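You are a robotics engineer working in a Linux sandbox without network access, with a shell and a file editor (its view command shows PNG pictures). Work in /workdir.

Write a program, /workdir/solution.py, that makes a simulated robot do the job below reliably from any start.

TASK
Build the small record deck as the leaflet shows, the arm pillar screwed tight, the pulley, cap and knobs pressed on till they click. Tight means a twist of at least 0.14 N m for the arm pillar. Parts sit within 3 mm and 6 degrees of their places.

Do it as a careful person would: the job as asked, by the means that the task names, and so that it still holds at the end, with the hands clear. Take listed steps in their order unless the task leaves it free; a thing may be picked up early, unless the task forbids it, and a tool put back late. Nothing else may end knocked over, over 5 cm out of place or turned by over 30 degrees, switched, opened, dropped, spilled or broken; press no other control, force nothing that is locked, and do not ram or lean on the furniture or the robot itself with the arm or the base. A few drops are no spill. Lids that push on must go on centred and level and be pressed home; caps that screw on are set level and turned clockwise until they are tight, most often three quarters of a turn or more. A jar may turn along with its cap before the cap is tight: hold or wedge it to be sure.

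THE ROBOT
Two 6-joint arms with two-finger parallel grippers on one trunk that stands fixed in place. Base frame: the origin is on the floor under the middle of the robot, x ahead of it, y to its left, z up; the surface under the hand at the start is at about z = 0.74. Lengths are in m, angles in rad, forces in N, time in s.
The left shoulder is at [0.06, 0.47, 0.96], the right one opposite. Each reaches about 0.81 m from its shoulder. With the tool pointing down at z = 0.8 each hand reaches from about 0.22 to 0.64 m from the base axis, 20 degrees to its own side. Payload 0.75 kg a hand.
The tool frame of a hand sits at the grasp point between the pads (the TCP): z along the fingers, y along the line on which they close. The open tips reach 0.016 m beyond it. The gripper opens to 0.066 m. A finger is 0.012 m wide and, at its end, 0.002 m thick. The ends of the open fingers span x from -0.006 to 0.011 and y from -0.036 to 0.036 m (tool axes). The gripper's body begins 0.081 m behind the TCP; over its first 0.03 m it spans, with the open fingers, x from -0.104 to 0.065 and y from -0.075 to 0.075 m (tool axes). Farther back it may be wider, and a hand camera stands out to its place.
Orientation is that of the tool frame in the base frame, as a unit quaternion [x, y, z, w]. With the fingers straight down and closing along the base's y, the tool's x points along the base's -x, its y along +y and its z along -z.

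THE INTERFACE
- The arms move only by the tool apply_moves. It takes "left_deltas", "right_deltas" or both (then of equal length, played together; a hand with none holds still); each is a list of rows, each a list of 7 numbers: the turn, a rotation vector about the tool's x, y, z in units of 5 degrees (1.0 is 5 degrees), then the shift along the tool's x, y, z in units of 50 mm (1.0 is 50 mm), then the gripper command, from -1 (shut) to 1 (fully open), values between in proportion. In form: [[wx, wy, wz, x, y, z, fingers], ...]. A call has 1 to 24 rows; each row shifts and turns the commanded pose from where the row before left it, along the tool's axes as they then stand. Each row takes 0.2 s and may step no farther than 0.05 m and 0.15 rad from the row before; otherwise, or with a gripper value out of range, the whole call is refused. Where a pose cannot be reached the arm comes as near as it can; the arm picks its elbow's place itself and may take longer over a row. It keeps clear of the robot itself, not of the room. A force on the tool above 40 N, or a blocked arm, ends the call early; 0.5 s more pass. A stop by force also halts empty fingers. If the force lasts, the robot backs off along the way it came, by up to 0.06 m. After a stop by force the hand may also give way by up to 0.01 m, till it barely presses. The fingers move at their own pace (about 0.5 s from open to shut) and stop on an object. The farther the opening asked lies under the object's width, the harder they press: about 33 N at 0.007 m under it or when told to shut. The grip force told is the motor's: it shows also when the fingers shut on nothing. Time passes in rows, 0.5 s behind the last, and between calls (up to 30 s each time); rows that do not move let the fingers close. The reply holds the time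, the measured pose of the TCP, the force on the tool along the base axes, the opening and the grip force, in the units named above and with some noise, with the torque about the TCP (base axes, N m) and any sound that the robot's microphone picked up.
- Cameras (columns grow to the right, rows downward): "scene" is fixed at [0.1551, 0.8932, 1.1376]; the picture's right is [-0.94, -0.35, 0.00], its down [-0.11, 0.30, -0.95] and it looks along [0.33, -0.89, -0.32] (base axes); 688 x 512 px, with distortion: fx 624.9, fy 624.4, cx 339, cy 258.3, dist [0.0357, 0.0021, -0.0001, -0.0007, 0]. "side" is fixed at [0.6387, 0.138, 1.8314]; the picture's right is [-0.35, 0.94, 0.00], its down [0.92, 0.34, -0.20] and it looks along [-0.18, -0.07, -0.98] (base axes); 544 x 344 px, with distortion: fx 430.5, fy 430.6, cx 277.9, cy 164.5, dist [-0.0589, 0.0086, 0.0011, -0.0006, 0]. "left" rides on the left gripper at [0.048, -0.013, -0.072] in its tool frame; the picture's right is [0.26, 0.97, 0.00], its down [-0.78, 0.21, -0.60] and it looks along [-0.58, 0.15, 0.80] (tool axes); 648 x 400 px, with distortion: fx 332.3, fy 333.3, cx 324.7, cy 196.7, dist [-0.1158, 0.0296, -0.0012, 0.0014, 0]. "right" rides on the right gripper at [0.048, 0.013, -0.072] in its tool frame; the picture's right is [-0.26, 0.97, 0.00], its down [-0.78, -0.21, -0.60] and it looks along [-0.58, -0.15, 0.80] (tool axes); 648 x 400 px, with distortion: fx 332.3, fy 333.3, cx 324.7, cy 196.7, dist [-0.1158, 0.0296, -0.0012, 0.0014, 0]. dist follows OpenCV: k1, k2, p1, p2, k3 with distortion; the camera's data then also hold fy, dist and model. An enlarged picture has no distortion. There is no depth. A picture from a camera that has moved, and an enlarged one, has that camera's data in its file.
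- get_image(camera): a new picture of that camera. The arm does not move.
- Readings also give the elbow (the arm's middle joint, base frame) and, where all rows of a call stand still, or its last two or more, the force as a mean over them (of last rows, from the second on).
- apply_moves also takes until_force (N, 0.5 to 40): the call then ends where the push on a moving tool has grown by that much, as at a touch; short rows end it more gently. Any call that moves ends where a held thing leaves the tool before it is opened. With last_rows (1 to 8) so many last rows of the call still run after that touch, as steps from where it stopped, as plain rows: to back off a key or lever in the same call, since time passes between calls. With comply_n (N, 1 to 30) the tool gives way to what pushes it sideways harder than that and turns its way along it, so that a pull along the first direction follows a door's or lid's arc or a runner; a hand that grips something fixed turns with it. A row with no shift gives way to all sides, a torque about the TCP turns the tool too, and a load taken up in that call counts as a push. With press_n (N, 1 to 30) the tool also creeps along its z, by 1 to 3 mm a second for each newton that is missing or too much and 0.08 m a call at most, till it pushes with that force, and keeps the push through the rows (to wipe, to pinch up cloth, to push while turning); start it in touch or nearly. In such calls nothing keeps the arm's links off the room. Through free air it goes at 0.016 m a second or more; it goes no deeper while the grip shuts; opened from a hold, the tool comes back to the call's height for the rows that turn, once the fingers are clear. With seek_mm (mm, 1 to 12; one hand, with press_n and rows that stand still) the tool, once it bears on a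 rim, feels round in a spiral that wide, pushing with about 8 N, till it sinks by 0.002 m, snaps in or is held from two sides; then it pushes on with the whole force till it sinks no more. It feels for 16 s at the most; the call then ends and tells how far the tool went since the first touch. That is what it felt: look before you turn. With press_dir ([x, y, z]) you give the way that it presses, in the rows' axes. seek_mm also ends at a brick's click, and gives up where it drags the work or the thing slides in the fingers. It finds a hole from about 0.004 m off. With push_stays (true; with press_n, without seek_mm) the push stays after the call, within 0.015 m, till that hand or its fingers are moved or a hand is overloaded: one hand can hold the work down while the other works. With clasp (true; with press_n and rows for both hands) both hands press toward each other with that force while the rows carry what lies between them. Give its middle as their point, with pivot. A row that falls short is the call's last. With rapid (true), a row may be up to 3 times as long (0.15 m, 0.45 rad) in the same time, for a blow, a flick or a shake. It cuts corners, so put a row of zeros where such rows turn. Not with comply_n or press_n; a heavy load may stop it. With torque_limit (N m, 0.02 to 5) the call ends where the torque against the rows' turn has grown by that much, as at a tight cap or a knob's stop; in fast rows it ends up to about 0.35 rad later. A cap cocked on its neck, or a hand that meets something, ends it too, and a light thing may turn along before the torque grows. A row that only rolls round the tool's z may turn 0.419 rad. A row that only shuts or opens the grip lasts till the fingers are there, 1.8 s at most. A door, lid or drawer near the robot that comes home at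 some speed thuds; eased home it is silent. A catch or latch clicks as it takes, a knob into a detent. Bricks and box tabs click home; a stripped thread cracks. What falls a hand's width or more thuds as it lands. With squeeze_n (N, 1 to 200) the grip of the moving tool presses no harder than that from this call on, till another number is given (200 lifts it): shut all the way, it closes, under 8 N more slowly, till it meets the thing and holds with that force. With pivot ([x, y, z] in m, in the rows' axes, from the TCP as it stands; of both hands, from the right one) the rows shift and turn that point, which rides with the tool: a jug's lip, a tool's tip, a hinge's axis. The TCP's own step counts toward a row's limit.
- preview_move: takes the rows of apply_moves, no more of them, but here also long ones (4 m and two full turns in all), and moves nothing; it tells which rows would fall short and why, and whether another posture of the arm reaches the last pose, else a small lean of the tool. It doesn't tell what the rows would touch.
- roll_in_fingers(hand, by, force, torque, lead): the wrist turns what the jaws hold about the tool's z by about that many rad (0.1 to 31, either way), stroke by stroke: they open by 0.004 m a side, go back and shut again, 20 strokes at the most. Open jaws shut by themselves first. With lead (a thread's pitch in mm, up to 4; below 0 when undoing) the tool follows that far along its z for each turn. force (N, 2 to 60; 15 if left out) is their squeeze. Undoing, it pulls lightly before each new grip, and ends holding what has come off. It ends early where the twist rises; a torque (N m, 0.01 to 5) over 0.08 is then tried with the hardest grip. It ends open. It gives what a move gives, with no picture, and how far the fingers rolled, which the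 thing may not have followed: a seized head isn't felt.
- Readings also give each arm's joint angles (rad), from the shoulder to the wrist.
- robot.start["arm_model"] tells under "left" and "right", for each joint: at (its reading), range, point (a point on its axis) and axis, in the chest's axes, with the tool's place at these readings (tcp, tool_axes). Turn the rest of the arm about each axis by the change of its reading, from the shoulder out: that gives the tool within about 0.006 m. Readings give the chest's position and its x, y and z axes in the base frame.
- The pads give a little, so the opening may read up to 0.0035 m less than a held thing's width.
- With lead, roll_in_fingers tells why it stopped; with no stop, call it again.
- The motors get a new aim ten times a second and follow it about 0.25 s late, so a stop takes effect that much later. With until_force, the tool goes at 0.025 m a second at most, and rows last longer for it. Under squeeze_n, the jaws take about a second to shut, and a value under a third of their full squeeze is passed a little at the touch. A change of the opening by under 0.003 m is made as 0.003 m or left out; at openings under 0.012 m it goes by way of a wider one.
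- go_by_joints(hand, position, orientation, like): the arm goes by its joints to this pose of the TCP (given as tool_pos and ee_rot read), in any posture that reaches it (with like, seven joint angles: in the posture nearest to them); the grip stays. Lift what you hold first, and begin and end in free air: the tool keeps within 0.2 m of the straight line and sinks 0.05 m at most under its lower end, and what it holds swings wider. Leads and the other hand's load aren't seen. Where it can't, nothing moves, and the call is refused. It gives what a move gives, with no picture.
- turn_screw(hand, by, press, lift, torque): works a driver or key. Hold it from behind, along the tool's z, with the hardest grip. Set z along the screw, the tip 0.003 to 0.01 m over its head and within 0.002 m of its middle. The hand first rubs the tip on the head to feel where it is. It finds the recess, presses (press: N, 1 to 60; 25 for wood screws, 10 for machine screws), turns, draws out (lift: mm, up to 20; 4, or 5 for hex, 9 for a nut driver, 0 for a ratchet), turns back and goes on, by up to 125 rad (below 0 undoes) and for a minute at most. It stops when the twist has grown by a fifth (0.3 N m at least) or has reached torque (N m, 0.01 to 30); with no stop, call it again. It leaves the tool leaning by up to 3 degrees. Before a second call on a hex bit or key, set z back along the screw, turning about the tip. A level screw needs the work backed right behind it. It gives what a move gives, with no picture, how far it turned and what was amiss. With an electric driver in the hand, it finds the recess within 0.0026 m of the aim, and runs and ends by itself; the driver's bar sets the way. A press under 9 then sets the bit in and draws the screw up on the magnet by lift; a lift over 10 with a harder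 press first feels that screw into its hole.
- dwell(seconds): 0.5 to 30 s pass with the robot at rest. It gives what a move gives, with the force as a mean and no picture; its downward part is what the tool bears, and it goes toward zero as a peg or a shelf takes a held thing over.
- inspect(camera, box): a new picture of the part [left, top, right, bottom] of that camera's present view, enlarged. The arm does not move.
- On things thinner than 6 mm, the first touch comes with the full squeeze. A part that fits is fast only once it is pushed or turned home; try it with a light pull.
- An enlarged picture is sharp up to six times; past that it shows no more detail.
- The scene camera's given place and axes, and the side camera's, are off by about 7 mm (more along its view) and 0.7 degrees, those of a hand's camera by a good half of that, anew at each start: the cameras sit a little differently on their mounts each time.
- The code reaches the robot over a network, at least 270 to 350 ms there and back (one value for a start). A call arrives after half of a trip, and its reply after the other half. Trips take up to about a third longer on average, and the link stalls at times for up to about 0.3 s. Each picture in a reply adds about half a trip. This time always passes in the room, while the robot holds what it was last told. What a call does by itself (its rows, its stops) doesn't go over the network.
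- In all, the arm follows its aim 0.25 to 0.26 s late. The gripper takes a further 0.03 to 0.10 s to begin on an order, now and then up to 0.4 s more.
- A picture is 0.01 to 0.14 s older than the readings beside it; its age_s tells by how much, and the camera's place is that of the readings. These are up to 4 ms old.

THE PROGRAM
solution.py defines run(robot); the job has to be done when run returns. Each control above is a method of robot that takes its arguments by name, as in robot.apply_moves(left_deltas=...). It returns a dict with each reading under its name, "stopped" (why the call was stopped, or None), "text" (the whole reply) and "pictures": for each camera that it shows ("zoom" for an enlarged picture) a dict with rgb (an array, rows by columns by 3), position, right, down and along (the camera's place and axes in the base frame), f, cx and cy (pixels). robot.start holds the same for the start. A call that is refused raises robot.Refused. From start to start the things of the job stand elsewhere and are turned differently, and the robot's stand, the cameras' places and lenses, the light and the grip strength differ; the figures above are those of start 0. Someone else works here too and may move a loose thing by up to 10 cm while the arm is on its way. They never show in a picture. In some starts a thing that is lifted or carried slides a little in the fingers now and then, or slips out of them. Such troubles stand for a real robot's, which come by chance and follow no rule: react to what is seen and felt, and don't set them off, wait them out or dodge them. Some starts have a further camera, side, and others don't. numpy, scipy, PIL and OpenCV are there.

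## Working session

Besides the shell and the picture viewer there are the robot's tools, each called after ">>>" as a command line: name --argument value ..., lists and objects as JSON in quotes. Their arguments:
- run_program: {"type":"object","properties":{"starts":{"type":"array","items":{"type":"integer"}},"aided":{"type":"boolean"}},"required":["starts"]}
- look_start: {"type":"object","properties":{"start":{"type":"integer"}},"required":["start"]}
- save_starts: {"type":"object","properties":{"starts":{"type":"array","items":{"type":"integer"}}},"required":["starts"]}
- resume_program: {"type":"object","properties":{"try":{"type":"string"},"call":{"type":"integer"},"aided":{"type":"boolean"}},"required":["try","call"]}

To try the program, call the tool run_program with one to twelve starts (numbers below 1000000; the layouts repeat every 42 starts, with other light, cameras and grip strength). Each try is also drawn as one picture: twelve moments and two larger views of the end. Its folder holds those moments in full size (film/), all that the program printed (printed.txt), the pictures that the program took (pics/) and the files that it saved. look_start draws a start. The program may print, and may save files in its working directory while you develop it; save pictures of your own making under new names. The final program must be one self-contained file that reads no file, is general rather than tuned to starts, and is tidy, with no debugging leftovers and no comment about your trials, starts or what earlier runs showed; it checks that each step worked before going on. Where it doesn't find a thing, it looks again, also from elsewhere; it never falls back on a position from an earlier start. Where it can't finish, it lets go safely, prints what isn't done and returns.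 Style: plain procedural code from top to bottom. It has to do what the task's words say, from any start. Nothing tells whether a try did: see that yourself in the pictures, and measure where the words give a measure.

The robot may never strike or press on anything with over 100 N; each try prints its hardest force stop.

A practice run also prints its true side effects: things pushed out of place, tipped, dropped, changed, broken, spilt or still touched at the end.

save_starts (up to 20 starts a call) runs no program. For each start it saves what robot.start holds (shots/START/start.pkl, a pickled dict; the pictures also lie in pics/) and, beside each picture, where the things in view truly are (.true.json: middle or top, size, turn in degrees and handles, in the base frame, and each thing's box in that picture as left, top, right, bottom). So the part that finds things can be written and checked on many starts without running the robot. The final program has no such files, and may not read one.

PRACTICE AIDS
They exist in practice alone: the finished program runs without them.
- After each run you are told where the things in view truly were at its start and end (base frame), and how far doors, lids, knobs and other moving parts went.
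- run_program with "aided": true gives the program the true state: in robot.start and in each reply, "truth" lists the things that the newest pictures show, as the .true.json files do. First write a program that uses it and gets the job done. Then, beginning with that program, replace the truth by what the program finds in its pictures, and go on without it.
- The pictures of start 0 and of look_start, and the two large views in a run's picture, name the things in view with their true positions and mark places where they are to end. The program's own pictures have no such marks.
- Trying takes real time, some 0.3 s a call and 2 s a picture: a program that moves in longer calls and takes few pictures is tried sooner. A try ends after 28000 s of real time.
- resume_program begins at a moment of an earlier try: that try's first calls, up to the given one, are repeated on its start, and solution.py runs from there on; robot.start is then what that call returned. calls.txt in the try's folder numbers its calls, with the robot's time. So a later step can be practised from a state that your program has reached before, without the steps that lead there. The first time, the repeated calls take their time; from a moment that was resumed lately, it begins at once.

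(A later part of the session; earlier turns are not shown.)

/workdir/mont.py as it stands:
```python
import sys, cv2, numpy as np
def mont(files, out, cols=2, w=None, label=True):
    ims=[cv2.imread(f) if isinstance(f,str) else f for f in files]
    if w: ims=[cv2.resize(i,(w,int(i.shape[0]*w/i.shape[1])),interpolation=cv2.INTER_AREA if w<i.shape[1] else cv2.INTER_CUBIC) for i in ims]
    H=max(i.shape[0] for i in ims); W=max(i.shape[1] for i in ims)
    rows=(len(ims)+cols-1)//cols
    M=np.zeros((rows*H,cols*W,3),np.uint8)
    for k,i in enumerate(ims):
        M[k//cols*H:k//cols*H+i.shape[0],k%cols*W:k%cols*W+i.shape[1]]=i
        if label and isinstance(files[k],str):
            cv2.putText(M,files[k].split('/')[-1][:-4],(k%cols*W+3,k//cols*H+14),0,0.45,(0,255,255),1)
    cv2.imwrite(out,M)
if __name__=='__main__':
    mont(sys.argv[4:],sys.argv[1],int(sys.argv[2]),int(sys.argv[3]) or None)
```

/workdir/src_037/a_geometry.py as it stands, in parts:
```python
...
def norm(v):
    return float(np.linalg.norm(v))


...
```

```bash
cd /workdir && cat runs/038_start34/printed.txt; cat > exp/ends038.txt <<'EOF'
32 deck plinth middle [0.48, -0.046, 0.776], turned -90.0 degrees; idler wheel middle [0.529, 0.019, 0.795], turned 125.0 degrees; platter spindle middle [0.488, -0.021, 0.799], turned 95.0 degrees; deck platter middle [0.489, -0.021, 0.807], turned 170.0 degrees; record weight middle [0.488, -0.022, 0.832], turned -38.0 degrees; arm rest middle [0.46, -0.152, 0.798], turned -90.0 degrees; tone arm middle [0.498, -0.151, 0.818], turned -90.0 degrees; counterweight middle [0.56, -0.151, 0.818], turned -90.0 degrees; headshell middle [0.42, -0.151, 0.814], turned -91.0 degrees; arm pillar middle [0.535, -0.151, 0.811], turned -69.0 degrees; pivot cap middle [0.535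, -0.151, 0.833], turned -64.0 degrees; deck knob middle [0.405, 0.071, 0.796], turned 164.0 degrees; deck knob middle [0.4, -0.102, 0.796], turned -88.0 degrees
33 deck plinth middle [0.56, -0.034, 0.776], turned -177.0 degrees; idler wheel middle [0.628, -0.08, 0.795], turned 168.0 degrees; platter spindle middle [0.585, -0.04, 0.799], turned -42.0 degrees; deck platter middle [0.585, -0.04, 0.807], turned -143.0 degrees; record weight middle [0.586, -0.04, 0.832], turned -138.0 degrees; arm rest middle [0.454, -0.018, 0.798], turned 3.0 degrees; tone arm middle [0.455, -0.056, 0.818], turned -177.0 degrees; counterweight middle [0.459, -0.118, 0.818], turned -177.0 degrees; headshell middle [0.451, 0.022, 0.814], turned -177.0 degrees; arm pillar middle [0.457, -0.093, 0.811], turned -62.0 degrees; pivot cap middle [0.457, -0.093, 0.833], turned 53.0 degrees; deck knob middle [0.5, 0.044, 0.796], turned -126.0 degrees; deck knob middle [0.673, 0.046, 0.797], turned -107.0 degrees
34 deck plinth middle [0.516, -0.189, 0.776], turned 171.0 degrees; idler wheel middle [0.574, -0.247, 0.795], turned 48.0 degrees; platter spindle middle [0.539, -0.201, 0.799], turned -20.0 degrees; deck platter middle [0.539, -0.201, 0.807], turned -114.0 degrees; record weight middle [0.54, -0.201, 0.832], turned 25.0 degrees; arm rest middle [0.415, -0.154, 0.798], turned -9.0 degrees; tone arm middle [0.41, -0.191, 0.818], turned 171.0 degrees; counterweight middle [0.4, -0.252, 0.818], turned -9.0 degrees; headshell middle [0.423, -0.114, 0.814], turned 170.0 degrees; motor pulley middle [0.587, -0.222, 0.795], turned -58.0 degrees; arm pillar middle [0.404, -0.228, 0.811], turned -109.0 degrees; pivot cap middle [0.404, -0.228, 0.833], turned -176.0 degrees; deck knob middle [0.643, -0.133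, 0.796], turned -109.0 degrees; deck knob middle [0.473, -0.102, 0.796], turned 40.0 degrees
35 deck plinth middle [0.405, -0.046, 0.776], turned -100.0 degrees; idler wheel middle [0.464, 0.01, 0.795], turned -83.0 degrees; platter spindle middle [0.416, -0.023, 0.799], turned -119.0 degrees; deck platter middle [0.416, -0.023, 0.807], turned 33.0 degrees; record weight middle [0.417, -0.023, 0.832], turned 62.0 degrees; arm rest middle [0.367, -0.146, 0.798], turned -100.0 degrees; tone arm middle [0.405, -0.152, 0.818], turned -100.0 degrees; counterweight middle [0.466, -0.164, 0.818], turned -100.0 degrees; headshell middle [0.328, -0.138, 0.814], turned -99.0 degrees; arm pillar middle [0.441, -0.159, 0.811], turned 153.0 degrees; pivot cap middle [0.441, -0.159, 0.833], turned 37.0 degrees; deck knob middle [0.316, -0.088, 0.796], turned -65.0 degrees; deck knob middle [0.35, 0.082, 0.796], turned -17.0 degrees
36 deck plinth middle [0.462, 0.082, 0.776], turned 9.0 degrees; idler wheel middle [0.389, 0.12, 0.795], turned 166.0 degrees; platter spindle middle [0.436, 0.086, 0.799], turned -57.0 degrees; deck platter middle [0.436, 0.086, 0.807], turned 31.0 degrees; record weight middle [0.436, 0.086, 0.832], turned 68.0 degrees; arm rest middle [0.569, 0.078, 0.798], turned 10.0 degrees; tone arm middle [0.563, 0.115, 0.818], turned 10.0 degrees; counterweight middle [0.553, 0.177, 0.818], turned 10.0 degrees; headshell middle [0.576, 0.038, 0.814], turned 8.0 degrees; arm pillar middle [0.557, 0.152, 0.811], turned -119.0 degrees; pivot cap middle [0.557, 0.152, 0.833], turned 85.0 degrees; deck knob middle [0.53, 0.011, 0.796], turned -71.0 degrees; deck knob middle [0.358, -0.01, 0.796], turned 89.0 degrees
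37 deck plinth middle [0.425, 0.028, 0.776], turned -2.0 degrees; idler wheel middle [0.36, 0.079, 0.795], turned -76.0 degrees; platter spindle middle [0.4, 0.037, 0.799], turned 144.0 degrees; deck platter middle [0.4, 0.037, 0.807], turned 17.0 degrees; record weight middle [0.4, 0.037, 0.832], turned -96.0 degrees; arm rest middle [0.529, 0.005, 0.798], turned 178.0 degrees; tone arm middle [0.53, 0.043, 0.818], turned -3.0 degrees; counterweight middle [0.532, 0.105, 0.818], turned 177.0 degrees; headshell middle [0.526, -0.035, 0.814], turned -1.0 degrees; motor pulley middle [0.35, 0.052, 0.795], turned 151.0 degrees; arm pillar middle [0.531, 0.08, 0.811], turned 175.0 degrees; pivot cap middle [0.531, 0.08, 0.833], turned -103.0 degrees; deck knob middle [0.305, -0.043, 0.796], turned 12.0 degrees; deck knob middle [0.478, -0.053, 0.796], turned 126.0 degrees
38 deck plinth middle [0.463, -0.042, 0.776], turned -91.0 degrees; platter spindle middle [0.471, -0.017, 0.799], turned -167.0 degrees; deck platter middle [0.471, -0.017, 0.807], turned 140.0 degrees; record weight middle [0.472, -0.017, 0.832], turned 99.0 degrees; arm rest middle [0.44, -0.147, 0.798], turned -91.0 degrees; tone arm middle [0.478, -0.148, 0.818], turned -90.0 degrees; counterweight middle [0.541, -0.148, 0.818], turned 90.0 degrees; headshell middle [0.4, -0.147, 0.814], turned -91.0 degrees; motor pulley middle [0.486, 0.033, 0.795], turned -114.0 degrees; arm pillar middle [0.515, -0.148, 0.811], turned -138.0 degrees; pivot cap middle [0.515, -0.148, 0.833], turned -17.0 degrees; deck knob middle [0.39, 0.077, 0.796], turned 13.0 degrees; deck knob middle [0.381, -0.096, 0.796], turned 128.0 degrees
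39 deck plinth middle [0.52, -0.09, 0.776], turned -94.0 degrees; idler wheel middle [0.573, -0.028, 0.795], turned 99.0 degrees; platter spindle middle [0.53, -0.066, 0.799], turned 139.0 degrees; deck platter middle [0.53, -0.065, 0.807], turned -178.0 degrees; record weight middle [0.53, -0.066, 0.832], turned 124.0 degrees; arm rest middle [0.492, -0.193, 0.798], turned -94.0 degrees; tone arm middle [0.53, -0.196, 0.818], turned -93.0 degrees; counterweight middle [0.592, -0.2, 0.818], turned 87.0 degrees; headshell middle [0.452, -0.192, 0.814], turned -94.0 degrees; motor pulley middle [0.547, -0.016, 0.795], turned -79.0 degrees; arm pillar middle [0.567, -0.199, 0.811], turned -164.0 degrees; pivot cap middle [0.567, -0.199, 0.833], turned -59.0 degrees; deck knob middle [0.454, 0.032, 0.796], turned -141.0 degrees; deck knob middle [0.436, -0.14, 0.796], turned 147.0 degrees
40 deck plinth middle [0.459, -0.037, 0.776], turned -90.0 degrees; idler wheel middle [0.508, 0.028, 0.795], turned 49.0 degrees; platter spindle middle [0.467, -0.013, 0.799], turned 88.0 degrees; deck platter middle [0.467, -0.013, 0.807], turned 13.0 degrees; record weight middle [0.467, -0.013, 0.832], turned -35.0 degrees; arm rest middle [0.438, -0.142, 0.798], turned -90.0 degrees; tone arm middle [0.475, -0.142, 0.818], turned -91.0 degrees; counterweight middle [0.538, -0.143, 0.818], turned 89.0 degrees; headshell middle [0.397, -0.141, 0.814], turned -91.0 degrees; motor pulley middle [0.481, 0.038, 0.795], turned 160.0 degrees; arm pillar middle [0.513, -0.143, 0.811], turned 30.0 degrees; pivot cap middle [0.513, -0.143, 0.833], turned 170.0 degrees; deck knob middle [0.378, -0.093, 0.796], turned 143.0 degrees; deck knob middle [0.384, 0.08, 0.796], turned 40.0 degrees
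41 deck plinth middle [0.417, -0.001, 0.776], turned -91.0 degrees; idler wheel middle [0.467, 0.064, 0.795], turned 113.0 degrees; platter spindle middle [0.426, 0.023, 0.799], turned -108.0 degrees; deck platter middle [0.426, 0.023, 0.807], turned 137.0 degrees; record weight middle [0.426, 0.023, 0.832], turned 159.0 degrees; arm rest middle [0.396, -0.106, 0.798], turned -90.0 degrees; tone arm middle [0.434, -0.107, 0.818], turned -90.0 degrees; counterweight middle [0.496, -0.107, 0.818], turned 90.0 degrees; headshell middle [0.356, -0.107, 0.814], turned -91.0 degrees; motor pulley middle [0.441, 0.074, 0.795], turned -15.0 degrees; arm pillar middle [0.471, -0.107, 0.811], turned -99.0 degrees; pivot cap middle [0.471, -0.107, 0.833], turned 118.0 degrees; deck knob middle [0.345, 0.117, 0.796], turned -175.0 degrees; deck knob middle [0.336, -0.056, 0.796], turned -96.0 degrees
EOF
cat > exp/ends.py <<'EOF'
import re,sys,numpy as np
SEAT={'idler wheel':[(-66,48.2,795)],'platter spindle':[(-25,8,799)],'deck platter':[(-25,8,807)],'record weight':[(-25,8,832)],'arm rest':[(105,-20,798)],
'tone arm':[(105,17.5,818)],'counterweight':[(105,80.5,818)],'headshell':[(105,-60.5,814)],'motor pulley':[(-75.5,21.8,795)],'arm pillar':[(105,55,811)],'pivot cap':[(105,55,833)],'deck knob':[(-117,-75,796),(56,-80,796)]}
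for l in open(sys.argv[1]):
    st,l=l.split(' ',1)
    it=[(m[0].strip(),np.array(eval(m[1]))*1000,float(m[2])) for m in re.findall(r'([a-z ]+) middle (\[.*?\]), turned (\S+) deg',l)]
    p,yaw=it[0][1],it[0][2]; best=None
    for a in np.radians(yaw+np.linspace(-.5,.5,11)):
        R=np.array([[np.cos(a),np.sin(a)],[-np.sin(a),np.cos(a)]])
        e=[(n,min((np.r_[R@(c-p)[:2],c[2]]-s for s in SEAT[n]),key=np.linalg.norm)) for n,c,y in it[1:] if n in SEAT]
        sc=sum(v@v for _,v in e)
        if best is None or sc<best[0]: best=(sc,e)
    w=max(best[1],key=lambda x:np.linalg.norm(x[1]))
    turn=max(abs((y-yaw+90)%180-90) for n,c,y in it if n in('arm rest','tone arm','headshell','counterweight'))
    print(st,'worst %.1f mm (%s)'%(np.linalg.norm(w[1]),w[0]),'turn %.0f'%turn,'high:',[(n,v[2]) for n,v in best[1] if abs(v[2])>.5],'unlisted:',[n for n in SEAT if n not in[x[0] for x in it]])
EOF
python3 exp/ends.py exp/ends038.txt; cat exp/pl1.py | head -60
```

```text
platter: the arm was stopped
platter: the arm was stopped
platter: the arm was stopped
The record deck is built.
32 worst 1.3 mm (idler wheel) turn 1 high: [] unlisted: ['motor pulley']
33 worst 1.5 mm (headshell) turn 0 high: [('deck knob', np.float64(1.0))] unlisted: ['motor pulley']
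34 worst 1.8 mm (headshell) turn 1 high: [] unlisted: []
35 worst 1.3 mm (headshell) turn 1 high: [] unlisted: ['motor pulley']
36 worst 1.0 mm (headshell) turn 1 high: [] unlisted: ['motor pulley']
37 worst 2.2 mm (headshell) turn 1 high: [] unlisted: []
38 worst 1.4 mm (headshell) turn 1 high: [] unlisted: ['idler wheel']
39 worst 1.7 mm (headshell) turn 1 high: [] unlisted: []
40 worst 1.2 mm (deck knob) turn 1 high: [] unlisted: []
41 worst 2.1 mm (headshell) turn 1 high: [] unlisted: []
from dev import *
def layout(st,rng):
    th={}
    for f in glob.glob(f'/workdir/shots/{st}/pics/*.true.json'):
        for t in json.load(open(f))['things']: th[(t['name'],tuple(t['centre']))]=t
    th=list(th.values()); B=[t for t in th if 'board' in t['name']][0]; P=[t for t in th if t['name']=='deck plinth'][0]
    S.board=frame(np.r_[B['centre'][:2],0.75],rot(EZ*B['yaw']*DEG)); S.calibration=S.calibration*0
    S.calibration[PLINTH_STATE]=*P['centre'][:2],0.75+PLINTH_TOP,P['yaw']*DEG
    for p in S.parts: p.pose=None; p.mounted=False
    for t in th:
        n=NAMES.get(t['name'])
        if n in(None,'plinth'): continue
        p=[p for p in S.parts if p.name==n and p.pose is None][0]; T=true_pose(t)
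        if t['tilt']:
            c=carry(inv(S.board),t['centre'])
            if t['tilt']>60 and n=='pillar': R=rot(EZ*rng.uniform(0,6.3))@rot(EX*t['tilt']*DEG)
            else:
                out=S.board[:3,:3]@(EX*np.sign(c[0]) if abs(c[0])-.39>abs(c[1])-.16 else EY*np.sign(c[1])); R=rot(np.cross(EZ,out)*t['tilt']*DEG)@T[:3,:3]
            T=frame(t['centre']-R@p.middle,R)
        p.pose=T
if __name__=='__main__':
    load('012_start2'); t0=time.time(); S.parts=list_parts()
    for st in map(int,sys.argv[1:]):
        layout(st,np.random.default_rng(st)); out=[]; t0=time.time()
        for p in S.parts:
            s=''
            for k in range(6):
                if p.pose is None: s+='?'; break
                m=plan_pick(p)
                if m is None:
                    g=ground_map(bodies([p])); s+='FAIL'+('-seat' if not np.isfinite(seat_costs(p,p.grasps,g)[0]).any() else ''); break
                s+='%s%d'%(m.arm.name[0].upper(),round(angle_between(p.grasps.poses[m.grasp][:3,2],-EZ)/DEG))+('(%.1f)'%m.own_cost if m.own_cost>0.6 else '')
                a=m.arm; a.held=p; a.grasp=inv(p.grasps.poses[m.grasp]); a.gap=m.width; p.pose=None
                r=plan_place(a,m.places); a.held=None
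                if r is None: s+='NOPLACE'; break
                if r[1]: break
                p.pose=r[0]@a.grasp
            p.pose=inv(plinth_pose())@base_pose(p)@p.seat; p.mounted=True
            out.append(p.name[:3]+':'+s)
        print(st,'%ds'%(time.time()-t0),*out,flush=True)
```

View /workdir/runs/038_start34/film.png

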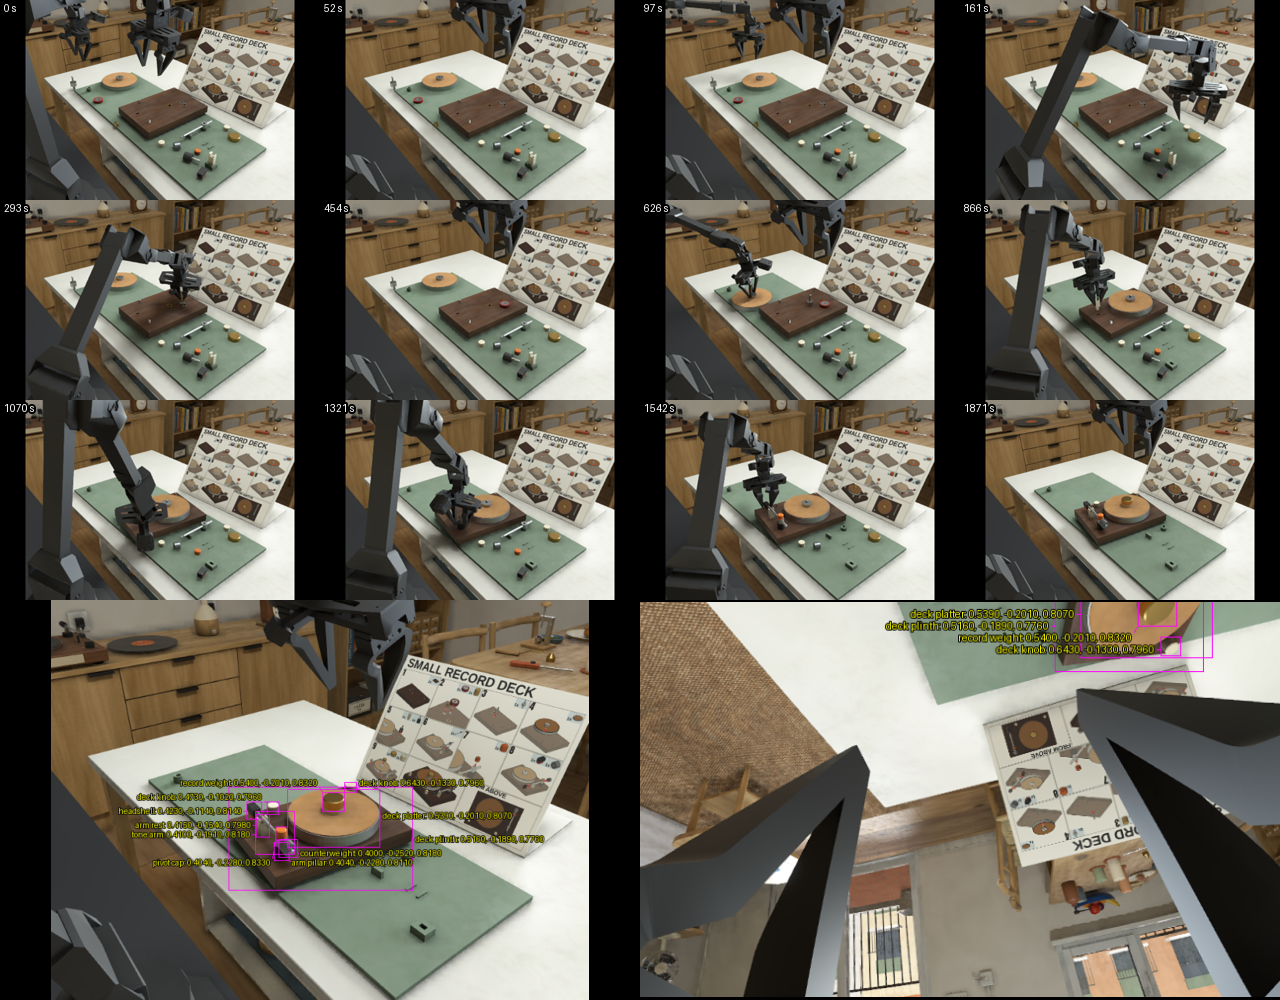

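```bash
cd /workdir && ls runs/038_start34/pics | grep png | sed -n 1,400p | tr '\n' ' ' | cut -c1-600; echo; awk '$2>520 && $2<800' runs/038_start34/calls.txt | awk '{printf "%s:%s:%s ", $1,$2,substr($4,1,3)}'
```

```text
000_left.png 000_right.png 000_scene.png 000_side.png 004_scene.png 007_right.png 009_right.png 012_right.png 015_right.png 017_right.png 020_right.png 023_right.png 028_left.png 030_left.png 033_left.png 035_left.png 038_left.png 040_left.png 043_left.png 046_left.png 048_left.png 051_left.png 053_left.png 056_left.png 058_left.png 061_left.png 063_left.png 066_left.png 068_left.png 071_left.png 076_right.png 078_right.png 081_right.png 083_right.png 086_right.png 088_right.png 091_right.png 093_right.png 095_right.png 098_right.png 1006_right.png 1007_zoom.png 1009_right.png 1010_zoom.png 10

243:520.3:ins 244:526.8:app 245:532.6:app 246:533.8:app 247:534.2:ins 248:536.7:app 249:538.8:app 250:540.3:app 251:542.4:app 252:544.9:app 253:545.2:ins 254:551.7:app 255:556.2:app 256:556.6:ins 257:557.6:get 258:559.9:app 259:560.3:get 260:562.0:app 261:563.3:app 262:564.5:app 263:565.9:app 264:567.2:app 265:568.5:app 266:569.8:app 267:571.0:app 268:572.5:app 269:573.8:app 270:576.7:app 271:582.5:app 272:584.0:app 273:584.4:get 274:585.0:ins 275:590.3:app 276:594.8:app 277:595.3:ins 278:599.0:app 279:599.4:ins 280:602.8:app 281:603.2:ins 282:605.8:app 283:607.1:app 284:609.1:app 285:610.7:app 286:612.8:app 287:615.6:app 288:615.9:ins 289:620.7:app 290:621.0:ins 291:623.9:app 292:625.2:app 293:626.5:app 294:628.0:app 295:629.4:app 296:632.1:app 297:634.9:app 298:635.3:ins 299:639.4:app 300:639.7:ins 301:645.4:app 302:651.1:app 303:652.4:app 304:652.8:ins 305:655.5:app 306:657.6:app 307:658.9:app 308:660.4:app 309:662.5:app 310:665.2:app 311:665.6:ins 312:669.1:app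 313:671.8:app 314:674.3:app 315:675.8:app 316:677.5:app 317:680.3:app 318:684.2:app 319:684.6:get 320:687.9:app 321:688.3:get 322:691.4:app 323:691.8:get 324:697.1:app 325:697.5:get 326:700.8:app 327:701.1:get 328:705.0:app 329:705.4:get 330:708.5:app 331:708.9:get 332:712.6:app 333:716.5:app 334:716.9:get 335:720.0:app 336:720.4:get 337:724.3:app 338:724.7:get 339:728.5:app 340:728.8:get 341:734.3:app 342:734.7:get 343:737.9:app 344:738.3:get 345:742.6:app 346:743.0:get 347:748.1:app 348:753.3:app 349:753.7:get 350:760.8:app 351:765.9:app 352:766.3:ins 353:770.6:app 354:771.0:ins 355:776.9:app 356:782.6:app 357:783.8:app 358:784.1:ins 359:786.4:app 360:788.5:app 361:789.8:app 362:791.8:app 363:793.9:app 364:796.6:app 365:796.9:ins 
```

```bash
cd /workdir && ls runs/038_start34/pics | grep png | sort -n | awk -F_ '$1>295 && $1<460' | tr '\n' ' '; echo; awk '$2>=796 && $2<900' runs/038_start34/calls.txt | awk '{printf "%s:%s:%s ", $1,$2,substr($4,1,3)}'
```

```text
296_zoom.png 297_right.png 299_right.png 314_right.png 315_zoom.png 319_zoom.png 321_zoom.png 323_zoom.png 330_zoom.png 332_zoom.png 341_zoom.png 343_zoom.png 347_zoom.png 355_zoom.png 363_right.png 365_right.png 367_right.png 370_right.png 372_right.png 374_right.png 376_right.png 379_left.png 381_left.png 383_left.png 385_left.png 388_left.png 390_left.png 392_left.png 395_right.png 398_zoom.png 400_zoom.png 405_zoom.png 412_zoom.png 415_zoom.png 416_right.png 418_right.png 435_right.png 436_zoom.png 438_zoom.png 440_zoom.png 442_zoom.png 450_zoom.png 454_zoom.png 455_right.png 457_right.png 
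364:796.6:app 365:796.9:ins 366:803.4:app 367:804.5:app 368:804.9:ins 369:806.0:get 370:809.1:app 371:809.4:get 372:811.2:app 373:812.5:app 374:813.8:app 375:815.1:app 376:816.4:app 377:817.7:app 378:819.0:app 379:820.3:app 380:821.6:app 381:822.8:app 382:824.1:app 383:825.6:app 384:826.9:app 385:829.8:app 386:832.4:app 387:832.8:get 388:833.4:ins 389:837.6:app 390:837.9:ins 391:841.6:app 392:842.0:ins 393:845.6:app 394:846.0:ins 395:848.5:app 396:849.8:app 397:851.8:app 398:853.1:app 399:854.6:app 400:856.7:app 401:859.0:app 402:859.3:ins 403:865.8:app 404:867.0:app 405:867.6:ins 406:868.5:get 407:870.8:app 408:871.2:get 409:872.8:app 410:874.1:app 411:875.4:app 412:876.6:app 413:878.0:app 414:879.2:app 415:880.9:app 416:883.0:app 417:885.1:app 418:887.2:app 419:888.4:app 420:889.7:app 421:891.0:app 422:892.3:app 423:893.6:app 424:894.9:app 425:896.2:app 426:897.5:app 427:898.8:app 
```

```bash
cd /workdir && P=runs/038_start34/pics; python3 mont.py tmp/m.png 4 400 $P/330_zoom.png $P/332_zoom.png $P/341_zoom.png $P/343_zoom.png $P/347_zoom.png $P/355_zoom.png $P/363_right.png $P/365_right.png $P/367_right.png $P/395_right.png $P/398_zoom.png $P/400_zoom.png
```

```text
(no output)
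```

View /workdir/tmp/m.png

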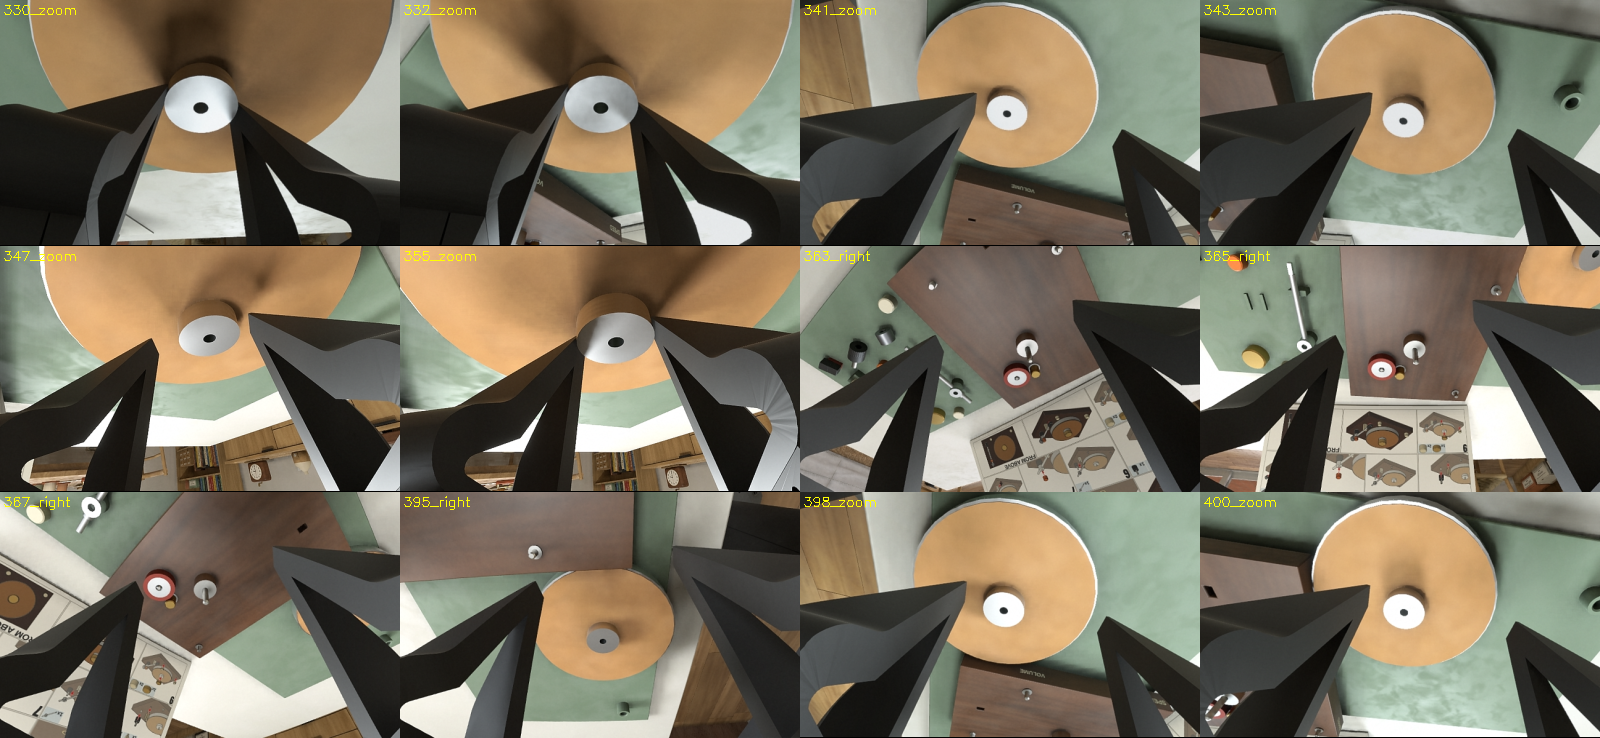

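```bash
cd /workdir && ls runs/038_start36/pics | grep png | sort -n | head -50 | tr '\n' ' '; grep -n "reshape" src/*.py | cut -c1-200; cat dev.py; sed -n 1,149p src/g_looking.py
```

```text
000_left.png 000_right.png 000_scene.png 000_side.png 004_scene.png 007_right.png 009_right.png 012_right.png 015_right.png 017_right.png 020_right.png 022_right.png 026_left.png 029_left.png 031_left.png 034_left.png 036_left.png 039_left.png 042_left.png 045_left.png 047_left.png 050_left.png 052_left.png 055_left.png 057_left.png 060_left.png 062_left.png 067_right.png 070_right.png 072_right.png 074_right.png 077_right.png 079_right.png 081_right.png 084_right.png 086_right.png 088_right.png 091_right.png 093_right.png 095_right.png 098_right.png 102_left.png 104_left.png 106_left.png 109_left.png 111_left.png 115_right.png 117_right.png 119_right.png 122_right.png src/c_vision.py:34:    flat = cv2.undistortPoints(np.array(pixels, float).reshape(-1, 1, 2), lens, view.dist).reshape(-1, 2)
src/c_vision.py:56:    flat = np.ascontiguousarray(pixels.reshape(len(pixels), -1, 2), np.float32)
src/c_vision.py:58:    return values.reshape(pixels.shape[:-1] + image.shape[2:]).astype(np.float32)
src/f_motion.py:158:CUBE = np.stack(np.meshgrid(*[np.linspace(-1, 1, 21)] * 3), -1).reshape(-1, 3)
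src/g_looking.py:267:        options.append((scores.max(), frame(points.reshape(-1, 3)[scores.argmax()], rot(EZ * turn))))
src/i_planning.py:59:                arm, alike.reshape(-1, 4, 4), width + liberty[2], ground, approach).reshape(alike.shape[:2])
src/j_finding.py:18:    board = carry(S.board, np.mgrid[-380:381:10, -150:151:10, 0:1].reshape(3, -1).T * MM)
src/j_finding.py:40:    raised = points + EZ * np.array([9, 20, 33]).reshape(3, 1, 1, 1) * MM
src/k_handling.py:6:    return (carry(pose, part.shape.corners)[:, None] + margin * np.r_[np.eye(3), -np.eye(3)]).reshape(-1, 3)
src/l_fastening.py:78:        costs = tool_costs(arm, tools.reshape(-1, 4, 4), part.grasps.widths[0] + FINGER_ROOM, ground, -EZ * 0.005)
src/l_fastening.py:79:        fine, joints = costs.reshape(-1, count) < 0.45, joints_for(arm, tools)
src/l_fastening.py:108:        for piece_of_turn in np.reshape([reading_for(arm, turned_about(first, middle, -angle)) for angle in angles], (-1, 3, 6)):
import os, glob, pickle, json, sys, time
ROOT=os.path.dirname(os.path.abspath(__file__)) if '__file__' in globals() and 'dev.py' in __file__ else '/workdir'
def source(): return ''.join(open(f).read() for f in sorted(glob.glob('/workdir/src/[a-w]_*.py')))
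exec(compile(source(),'lib','exec'))
np.set_printoptions(precision=3,suppress=True,linewidth=200)
from mont import mont
def draw(view,items,scale=1,crop=None):
    img=np.ascontiguousarray(view.rgb[:,:,::-1]); 
    if scale!=1: img=cv2.resize(img,None,fx=scale,fy=scale,interpolation=cv2.INTER_CUBIC)
    allp=[]
    for k,(shape,T) in enumerate(items):
        e,px,n,d=visible_edges(shape,T,view,3/scale)
        px=(px+0.5)*scale-0.5; allp.append(px)
        for p in px: cv2.circle(img,(int(p[0]*16),int(p[1]*16)),8,[(0,255,0),(255,0,255),(0,255,255),(255,255,0)][k%4],-1,cv2.LINE_AA,4)
    if crop and len(allp[0]):
        lo=np.maximum(allp[0].min(0)-crop,0).astype(int); hi=(allp[0].max(0)+crop).astype(int); img=img[lo[1]:hi[1],lo[0]:hi[0]]
    return img
def fitsz(img,w,h):
    s=min(w/img.shape[1],h/img.shape[0]); return cv2.resize(img,None,fx=s,fy=s,interpolation=cv2.INTER_AREA if s<1 else cv2.INTER_CUBIC)
NAMES={'deck plinth':'plinth','idler wheel':'idler','platter spindle':'spindle','deck platter':'platter','record weight':'weight','arm rest':'rest','tone arm':'arm','counterweight':'counterweight','headshell':'headshell','motor pulley':'pulley','arm pillar':'pillar','pivot cap':'cap','deck knob':'knob'}
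def true_pose(t):
    n=NAMES[t['name']]; R=rot(EZ*t['yaw']*DEG); c=np.array(t['centre'])
    if n=='plinth': return frame([c[0],c[1],0.75+PLINTH_TOP],R)
    if n=='counterweight': R=R@rot(EX*np.pi/2)
    s=SHAPES[n].corners; return frame(c-R@(s.min(0)+s.max(0))/2,R)
class FakeRobot: pass
def load(run):
    """offline state from a run's dev.pkl"""
    import glob
    d=pickle.load(open(f'/workdir/runs/{run}/dev.pkl','rb'))
    S.board,S.parts,S.arms,S.clicks=None,[],[],0
    for n,name in enumerate(('left','right')):
        S.arms.append(SimpleNamespace(name=name,shoulder=SHOULDERS[name],held=None,grasp=None,opening=FULL_GAP,gap=0.066,state=slice(n*len(ARM_SPREADS),(n+1)*len(ARM_SPREADS)),mount=d['mounts'][name][0],given_mount=d['mounts'][name][1]))
    views=[]
    for p in d['views']:
        p=dict(p); rgb=cv2.imdecode(p.pop('png'),1); arm=S.arms[p.pop('arm')=='right']
        v=SimpleNamespace(**p,rgb=rgb,levels=[rgb],cache={},arm=arm)
        v.carried=[(fingers(v.gap),np.eye(4))]; place_view(v,v.tool); views.append(v)
    S.calibration,S.doubt=d['cal'],d['doubt']; S.prior=(S.calibration.copy(),S.doubt); S.sightings=[]
    return d,views
U6=np.r_[[1000]*3,[57.3]*3]
SURVEYS=(2,3,5,6,7,9,10,11,13,14,15,16)
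def survey_run(st,run='012'):
    d,views=load(f'{run}_start{st}'); S.board=d['board']
    th={}
    for f in glob.glob(f'/workdir/shots/{st%42}/pics/*.true.json'):
        for t in json.load(open(f))['things']: th[(t['name'],tuple(t['centre']))]=t
    th=list(th.values()); B=[t for t in th if 'board' in t['name']][0]; P=[t for t in th if t['name']=='deck plinth'][0]
    off=np.r_[(plinth_pose()[:3,3]-P['centre'])[:2],S.board[2,3]-0.75]
    S.random=np.random.default_rng(0)
    truth=[dict(t,name=NAMES[t['name']],centre=np.array(t['centre'])+off,T=shifted(true_pose(t),off)) for t in th if t['name'] in NAMES and t['name']!='deck plinth']
    return views,truth,(S.board[:3,3]-off-B['centre'])[:2]*1000,off*1000
def note(*a,**k): pass
def noted(run,k,i=0):
    d=pickle.load(open(f'/workdir/runs/{run}/n/{k:03d}.pkl','rb')); p=dict(d['views'][i]); rgb=cv2.imdecode(p.pop('png'),1)
    p['arm']=SimpleNamespace(green=d['green'],name=p['arm']); return SimpleNamespace(**p,rgb=rgb,levels=[rgb],cache={}),d['pose']
def rectify(view,T,origin,u,v,su,sv,px=10,gamma=0.6):
    a,b=np.meshgrid(np.arange(su[0],su[1],1/px),np.arange(sv[1],sv[0],-1/px))
    P=(np.array(origin)+a[...,None]*u+b[...,None]*v)*MM; pix=project(view,carry(T,P.reshape(-1,3)))[0].reshape(a.shape+(2,))
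    im=cv2.remap(view.rgb[:,:,::-1].copy(),pix.astype(np.float32),None,cv2.INTER_CUBIC); im=((im/255.)**gamma*255).astype(np.uint8)
    for x in range(int(np.ceil(su[0]/5))*5,int(su[1])+1,5):
        for y in range(int(np.ceil(sv[0]/5))*5,int(sv[1])+1,5):
            c=(int((x-su[0])*px),int((sv[1]-y)*px)); cv2.circle(im,c,2,(0,0,255) if x==0 or y==0 else (0,255,0),-1)
            if x==int(np.ceil(su[0]/5))*5: cv2.putText(im,str(y),(c[0]+3,c[1]+4),0,.4,(0,255,255))
    return im
def state(run,tag):
    d,n=pickle.load(open(f'/workdir/runs/{run}/ck_{tag}.pkl','rb')); vars(S).update(d); old=S.parts; S.parts=list_parts()
    for a,b in zip(old,S.parts):
        for key in ('pose','mounted','fastened','done','last_seen'): setattr(b,key,getattr(a,key))


# ---------------------------------------------------------------- looking and calibrating

SIGHT_SLOPE = 27 * DEG  # The middle of what the fingers leave free, as an angle from the tool's axis.
CALIBRATION_VIEWS = ((0.3, 0, 0.6, 0), (0.27, -0.9, 0.5, 0.35), (0.24, -1.7, 0.3, 0.3), (0.22, 0, 0.95, 0),
                     (0.26, 0.9, 0.5, -0.35), (0.24, 1.7, 0.3, -0.3), (0.2, 0, 0.55, 0))
VIEW_SPREADS = np.r_[[0.3 * MM] * 3, [0.12 * DEG] * 3]


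def tool_turned(azimuth, tilt, lean=0.0):
    """The tool's axes with the fingers tilted from straight down toward the azimuth and leant sideways."""
    return rot(EZ * azimuth) @ rot(-EY * tilt) @ rot(EX * lean) @ np.diag([-1.0, 1, -1])


def outlook(arm, tool):
    """What the hand's camera would have before it with the tool at this pose."""
    view = SimpleNamespace(**vars(arm.lens), arm=arm, pan=np.eye(4), carried=[(fingers(arm.gap), np.eye(4))])
    view.carried += [(arm.held.shape, arm.grasp)] if arm.held else []
    place_view(view, tool)
    return view


def shot(arm, points=None):
    """A picture from a hand's camera: its whole view, or an enlarged part round these points."""
    view = outlook(arm, true_tool(arm))
    if points is None:
        picture = listen(S.robot.get_image(camera=arm.name))["pictures"][arm.name]
        arm.q = joints_at(arm, given_camera(picture) @ inv(arm.given_mount), arm.q)
    else:
        pixels, size = project(view, points)[0], np.array(view.rgb.shape[1::-1])
        half = size / 2 * np.clip((np.ptp(pixels, axis=0) / size).max() * 1.1 + 0.03, 0.25, 0.95)
        middle = np.clip((pixels.min(0) + pixels.max(0)) / 2, half, size - half)
        box = [int(value) for value in np.r_[middle - half, middle + half]]
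        picture = listen(S.robot.inspect(camera=arm.name, box=box))["pictures"]["zoom"]
        camera = chain(arm, arm.q)[0] @ arm.given_mount
        arm.q = joints_at(arm, frame(picture["position"], camera[:3, :3]) @ inv(arm.given_mount), arm.q)
        view.pan = frame(R=(inv(chain(arm, arm.q)[0] @ arm.given_mount) @ given_camera(picture))[:3, :3])
    view = SimpleNamespace(**{**vars(view), **vars(make_view(picture)), "q": arm.q})
    place_view(view, true_tool(arm))
    return view


def place_view(view, tool):
    view.tool, view.pose = tool, tool @ view.arm.mount @ view.pan
    view.blockers = [(shape, tool @ T) for shape, T in view.carried]


def facing(view, things):
    """The view with these further things hiding what lies behind them."""
    return SimpleNamespace(**{**vars(view), "blockers": view.blockers + things})


def fit_mount(arm, views):
    """Finds how the camera sits on the hand from its pictures of the open fingers."""
    views = [SimpleNamespace(**{**vars(view), "pose": arm.given_mount, "blockers": []}) for view in views]
    shape, eye = finger_edges(arm.gap), arm.given_mount[:3, 3]
    lever = np.eye(6)
    lever[:3, 3:] = np.cross(eye, np.eye(3))
    prior = lever.T @ stiffness(4 * MM, 0.25 * DEG) @ lever
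    found = [hit for depth in np.arange(-20, 21, 2) * MM for view in views
             for hit in shift_search(shape, frame(arm.given_mount[:3, 2] * depth), view, 13 * MM, 0.7 * MM)]
    fits = [fit_pose(shape, frame(T[:3, 3]), views, prior, np.array([3, 2, 1, 0.7, 0.5, 0.3]) * MM, np.eye(4))
            for _, T in sorted(found, key=lambda hit: -hit[0])[:12]]
    arm.mount = inv(max(fits, key=lambda fit: fit.score).pose) @ arm.given_mount


def sighting_slopes(arm, q, point):
    """How a thing at this point, seen from the hand, seems to shift and turn with each term of the calibration."""
    tool, axes, points = chain(arm, q + joint_errors(arm, q, S.calibration))
    joints = np.c_[np.cross(axes, point - points), axes].T
    turns = np.c_[np.cross(tool[:3, :3].T, point - tool[:3, 3]), tool[:3, :3].T].T
    slopes = np.zeros((6, len(S.calibration)))
    slopes[:, arm.state] = np.c_[joints, joints[:, 1:] * gravity_levers(arm, q),
                                 np.r_[tool[:3, :3], np.zeros((3, 3))], turns]
    return slopes


PLINTH_SLOPES = np.c_[np.zeros((6, 2 * len(ARM_SPREADS))), np.eye(6)[:, [0, 1, 2, 5]]]


def view_jitter(view, point):
    """The covariance that play in the joints adds to a pose measured from the hand."""
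    lever = np.eye(6)
    lever[:3, 3:] = np.cross(point - view.tool[:3, 3], np.eye(3))
    return lever @ np.diag(VIEW_SPREADS ** 2) @ lever.T


def solve_calibration():
    """Fits the calibration to all sightings of the plinth; odd ones count for little."""
    mean, prior = S.prior[0], np.linalg.inv(S.prior[1])
    for tolerance in (3000, 300, 30, 30):
        information, gradient = prior.copy(), prior @ (mean - S.calibration)
        for seen in S.sightings:
            miss = twist_between(plinth_pose(), true_tool(seen.arm, seen.q) @ seen.in_hand)
            slopes = PLINTH_SLOPES - sighting_slopes(seen.arm, seen.q, plinth_pose()[:3, 3])
            weighted = slopes.T @ seen.weight / (1 + miss @ seen.weight @ miss / tolerance)
            information, gradient = information + weighted @ slopes, gradient + weighted @ miss
        S.doubt = np.linalg.inv(information)
        S.calibration = S.calibration + S.doubt @ gradient


def loosen_plinth(shift, turn):
    """Allows for the plinth having been moved by about this much since it was last seen."""
    more = np.zeros(len(S.calibration))
    more[PLINTH_STATE] = shift, shift, 0, turn
    S.doubt = (S.doubt + S.doubt.T) / 2 + np.diag(more ** 2)
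    S.prior, S.sightings = (S.calibration.copy(), S.doubt), []


def sight_plinth(view, things=(), least=0.42):
    """Fits the plinth in a view, feeds that into the calibration and lays the view where the plinth says it was."""
    shape, expected = SHAPES["plinth"], plinth_pose()
    place_view(view, true_tool(view.arm, view.q))
    slopes, jitter = PLINTH_SLOPES - sighting_slopes(view.arm, view.q, expected[:3, 3]), view_jitter(view, expected[:3, 3])
    spread, clear = slopes @ S.doubt @ slopes.T + jitter, facing(view, list(things))
    fit = fit_near(shape, expected, clear, spread)
    if S.parts:
        note('plinth', None, fit, [clear], expected)
    if fit.score < least or fit.count < 60:
        return False
    free = fit_pose(shape, fit.pose, [clear], stiffness(10 * MM, 0.1), [0.3 * MM])
    S.sightings = [seen for seen in S.sightings if seen.rgb is not view.rgb] + [SimpleNamespace(
        arm=view.arm, q=view.q, rgb=view.rgb, in_hand=inv(view.tool) @ free.pose,
        weight=np.linalg.inv(np.linalg.inv(free.information) + jitter))]
    solve_calibration()
    place_view(view, plinth_pose() @ inv(fit.pose) @ view.tool)
    return True


def fit_near(shape, expected, view, spread):
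    """The best fit of a shape whose pose is known to within this covariance, from several starting poses."""
    spread = (spread + spread.T) / 2
    prior, starts = np.linalg.inv(spread), [expected]
    levers = (shape.corners ** 2).sum(1)
    reach, farthest = np.sqrt(np.trace(spread[:3, :3]) + np.trace(spread[3:, 3:]) * np.array([levers.mean(), levers.max()]) / 2)
    if farthest > 2.5 * MM:
        count = int(min(60, farthest / (0.5 * MM)))
        variances, axes = np.linalg.eigh(spread[3:, 3:])
        loosest = spread[:, 3:] @ axes[:, 2] / np.sqrt(variances[2])
        draws = np.random.default_rng(0).multivariate_normal(np.zeros(6), spread, count) * 0.7
        draws += np.outer(np.linspace(-2.5, 2.5, count) - draws[:, 3:] @ axes[:, 2] / np.sqrt(variances[2]), loosest)
        found = [hit for draw in draws for hit in shift_search(shape, nudged(expected, draw), view, 2 * reach, min(2 * MM, reach / 4))]
        starts += [T for _, T in sorted(found, key=lambda hit: -hit[0])[:6]]
    widths = np.array([w * MM for w in (4, 2.5, 1.5, 1, 0.7, 0.4, 0.3) if w * MM < 1.5 * reach + 0.5 * MM])
    fits = [fit_pose(shape, T, [view], prior, widths if T is expected else widths[widths < max(1.6 * MM, reach / 4)], expected)
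            for T in starts]
    return max(fits, key=lambda fit: fit.score)
```

>>> save_starts --starts '[20,21,22,23]'

```text
shots/20: start.pkl, pics/000_scene.true.json, pics/000_right.true.json, pics/000_left.true.json, pics/000_side.true.json
shots/21: start.pkl, pics/000_scene.true.json, pics/000_right.true.json, pics/000_left.true.json, pics/000_side.true.json
shots/22: start.pkl, pics/000_scene.true.json, pics/000_right.true.json, pics/000_left.true.json, pics/000_side.true.json
shots/23: start.pkl, pics/000_scene.true.json, pics/000_right.true.json, pics/000_left.true.json, pics/000_side.true.json
```

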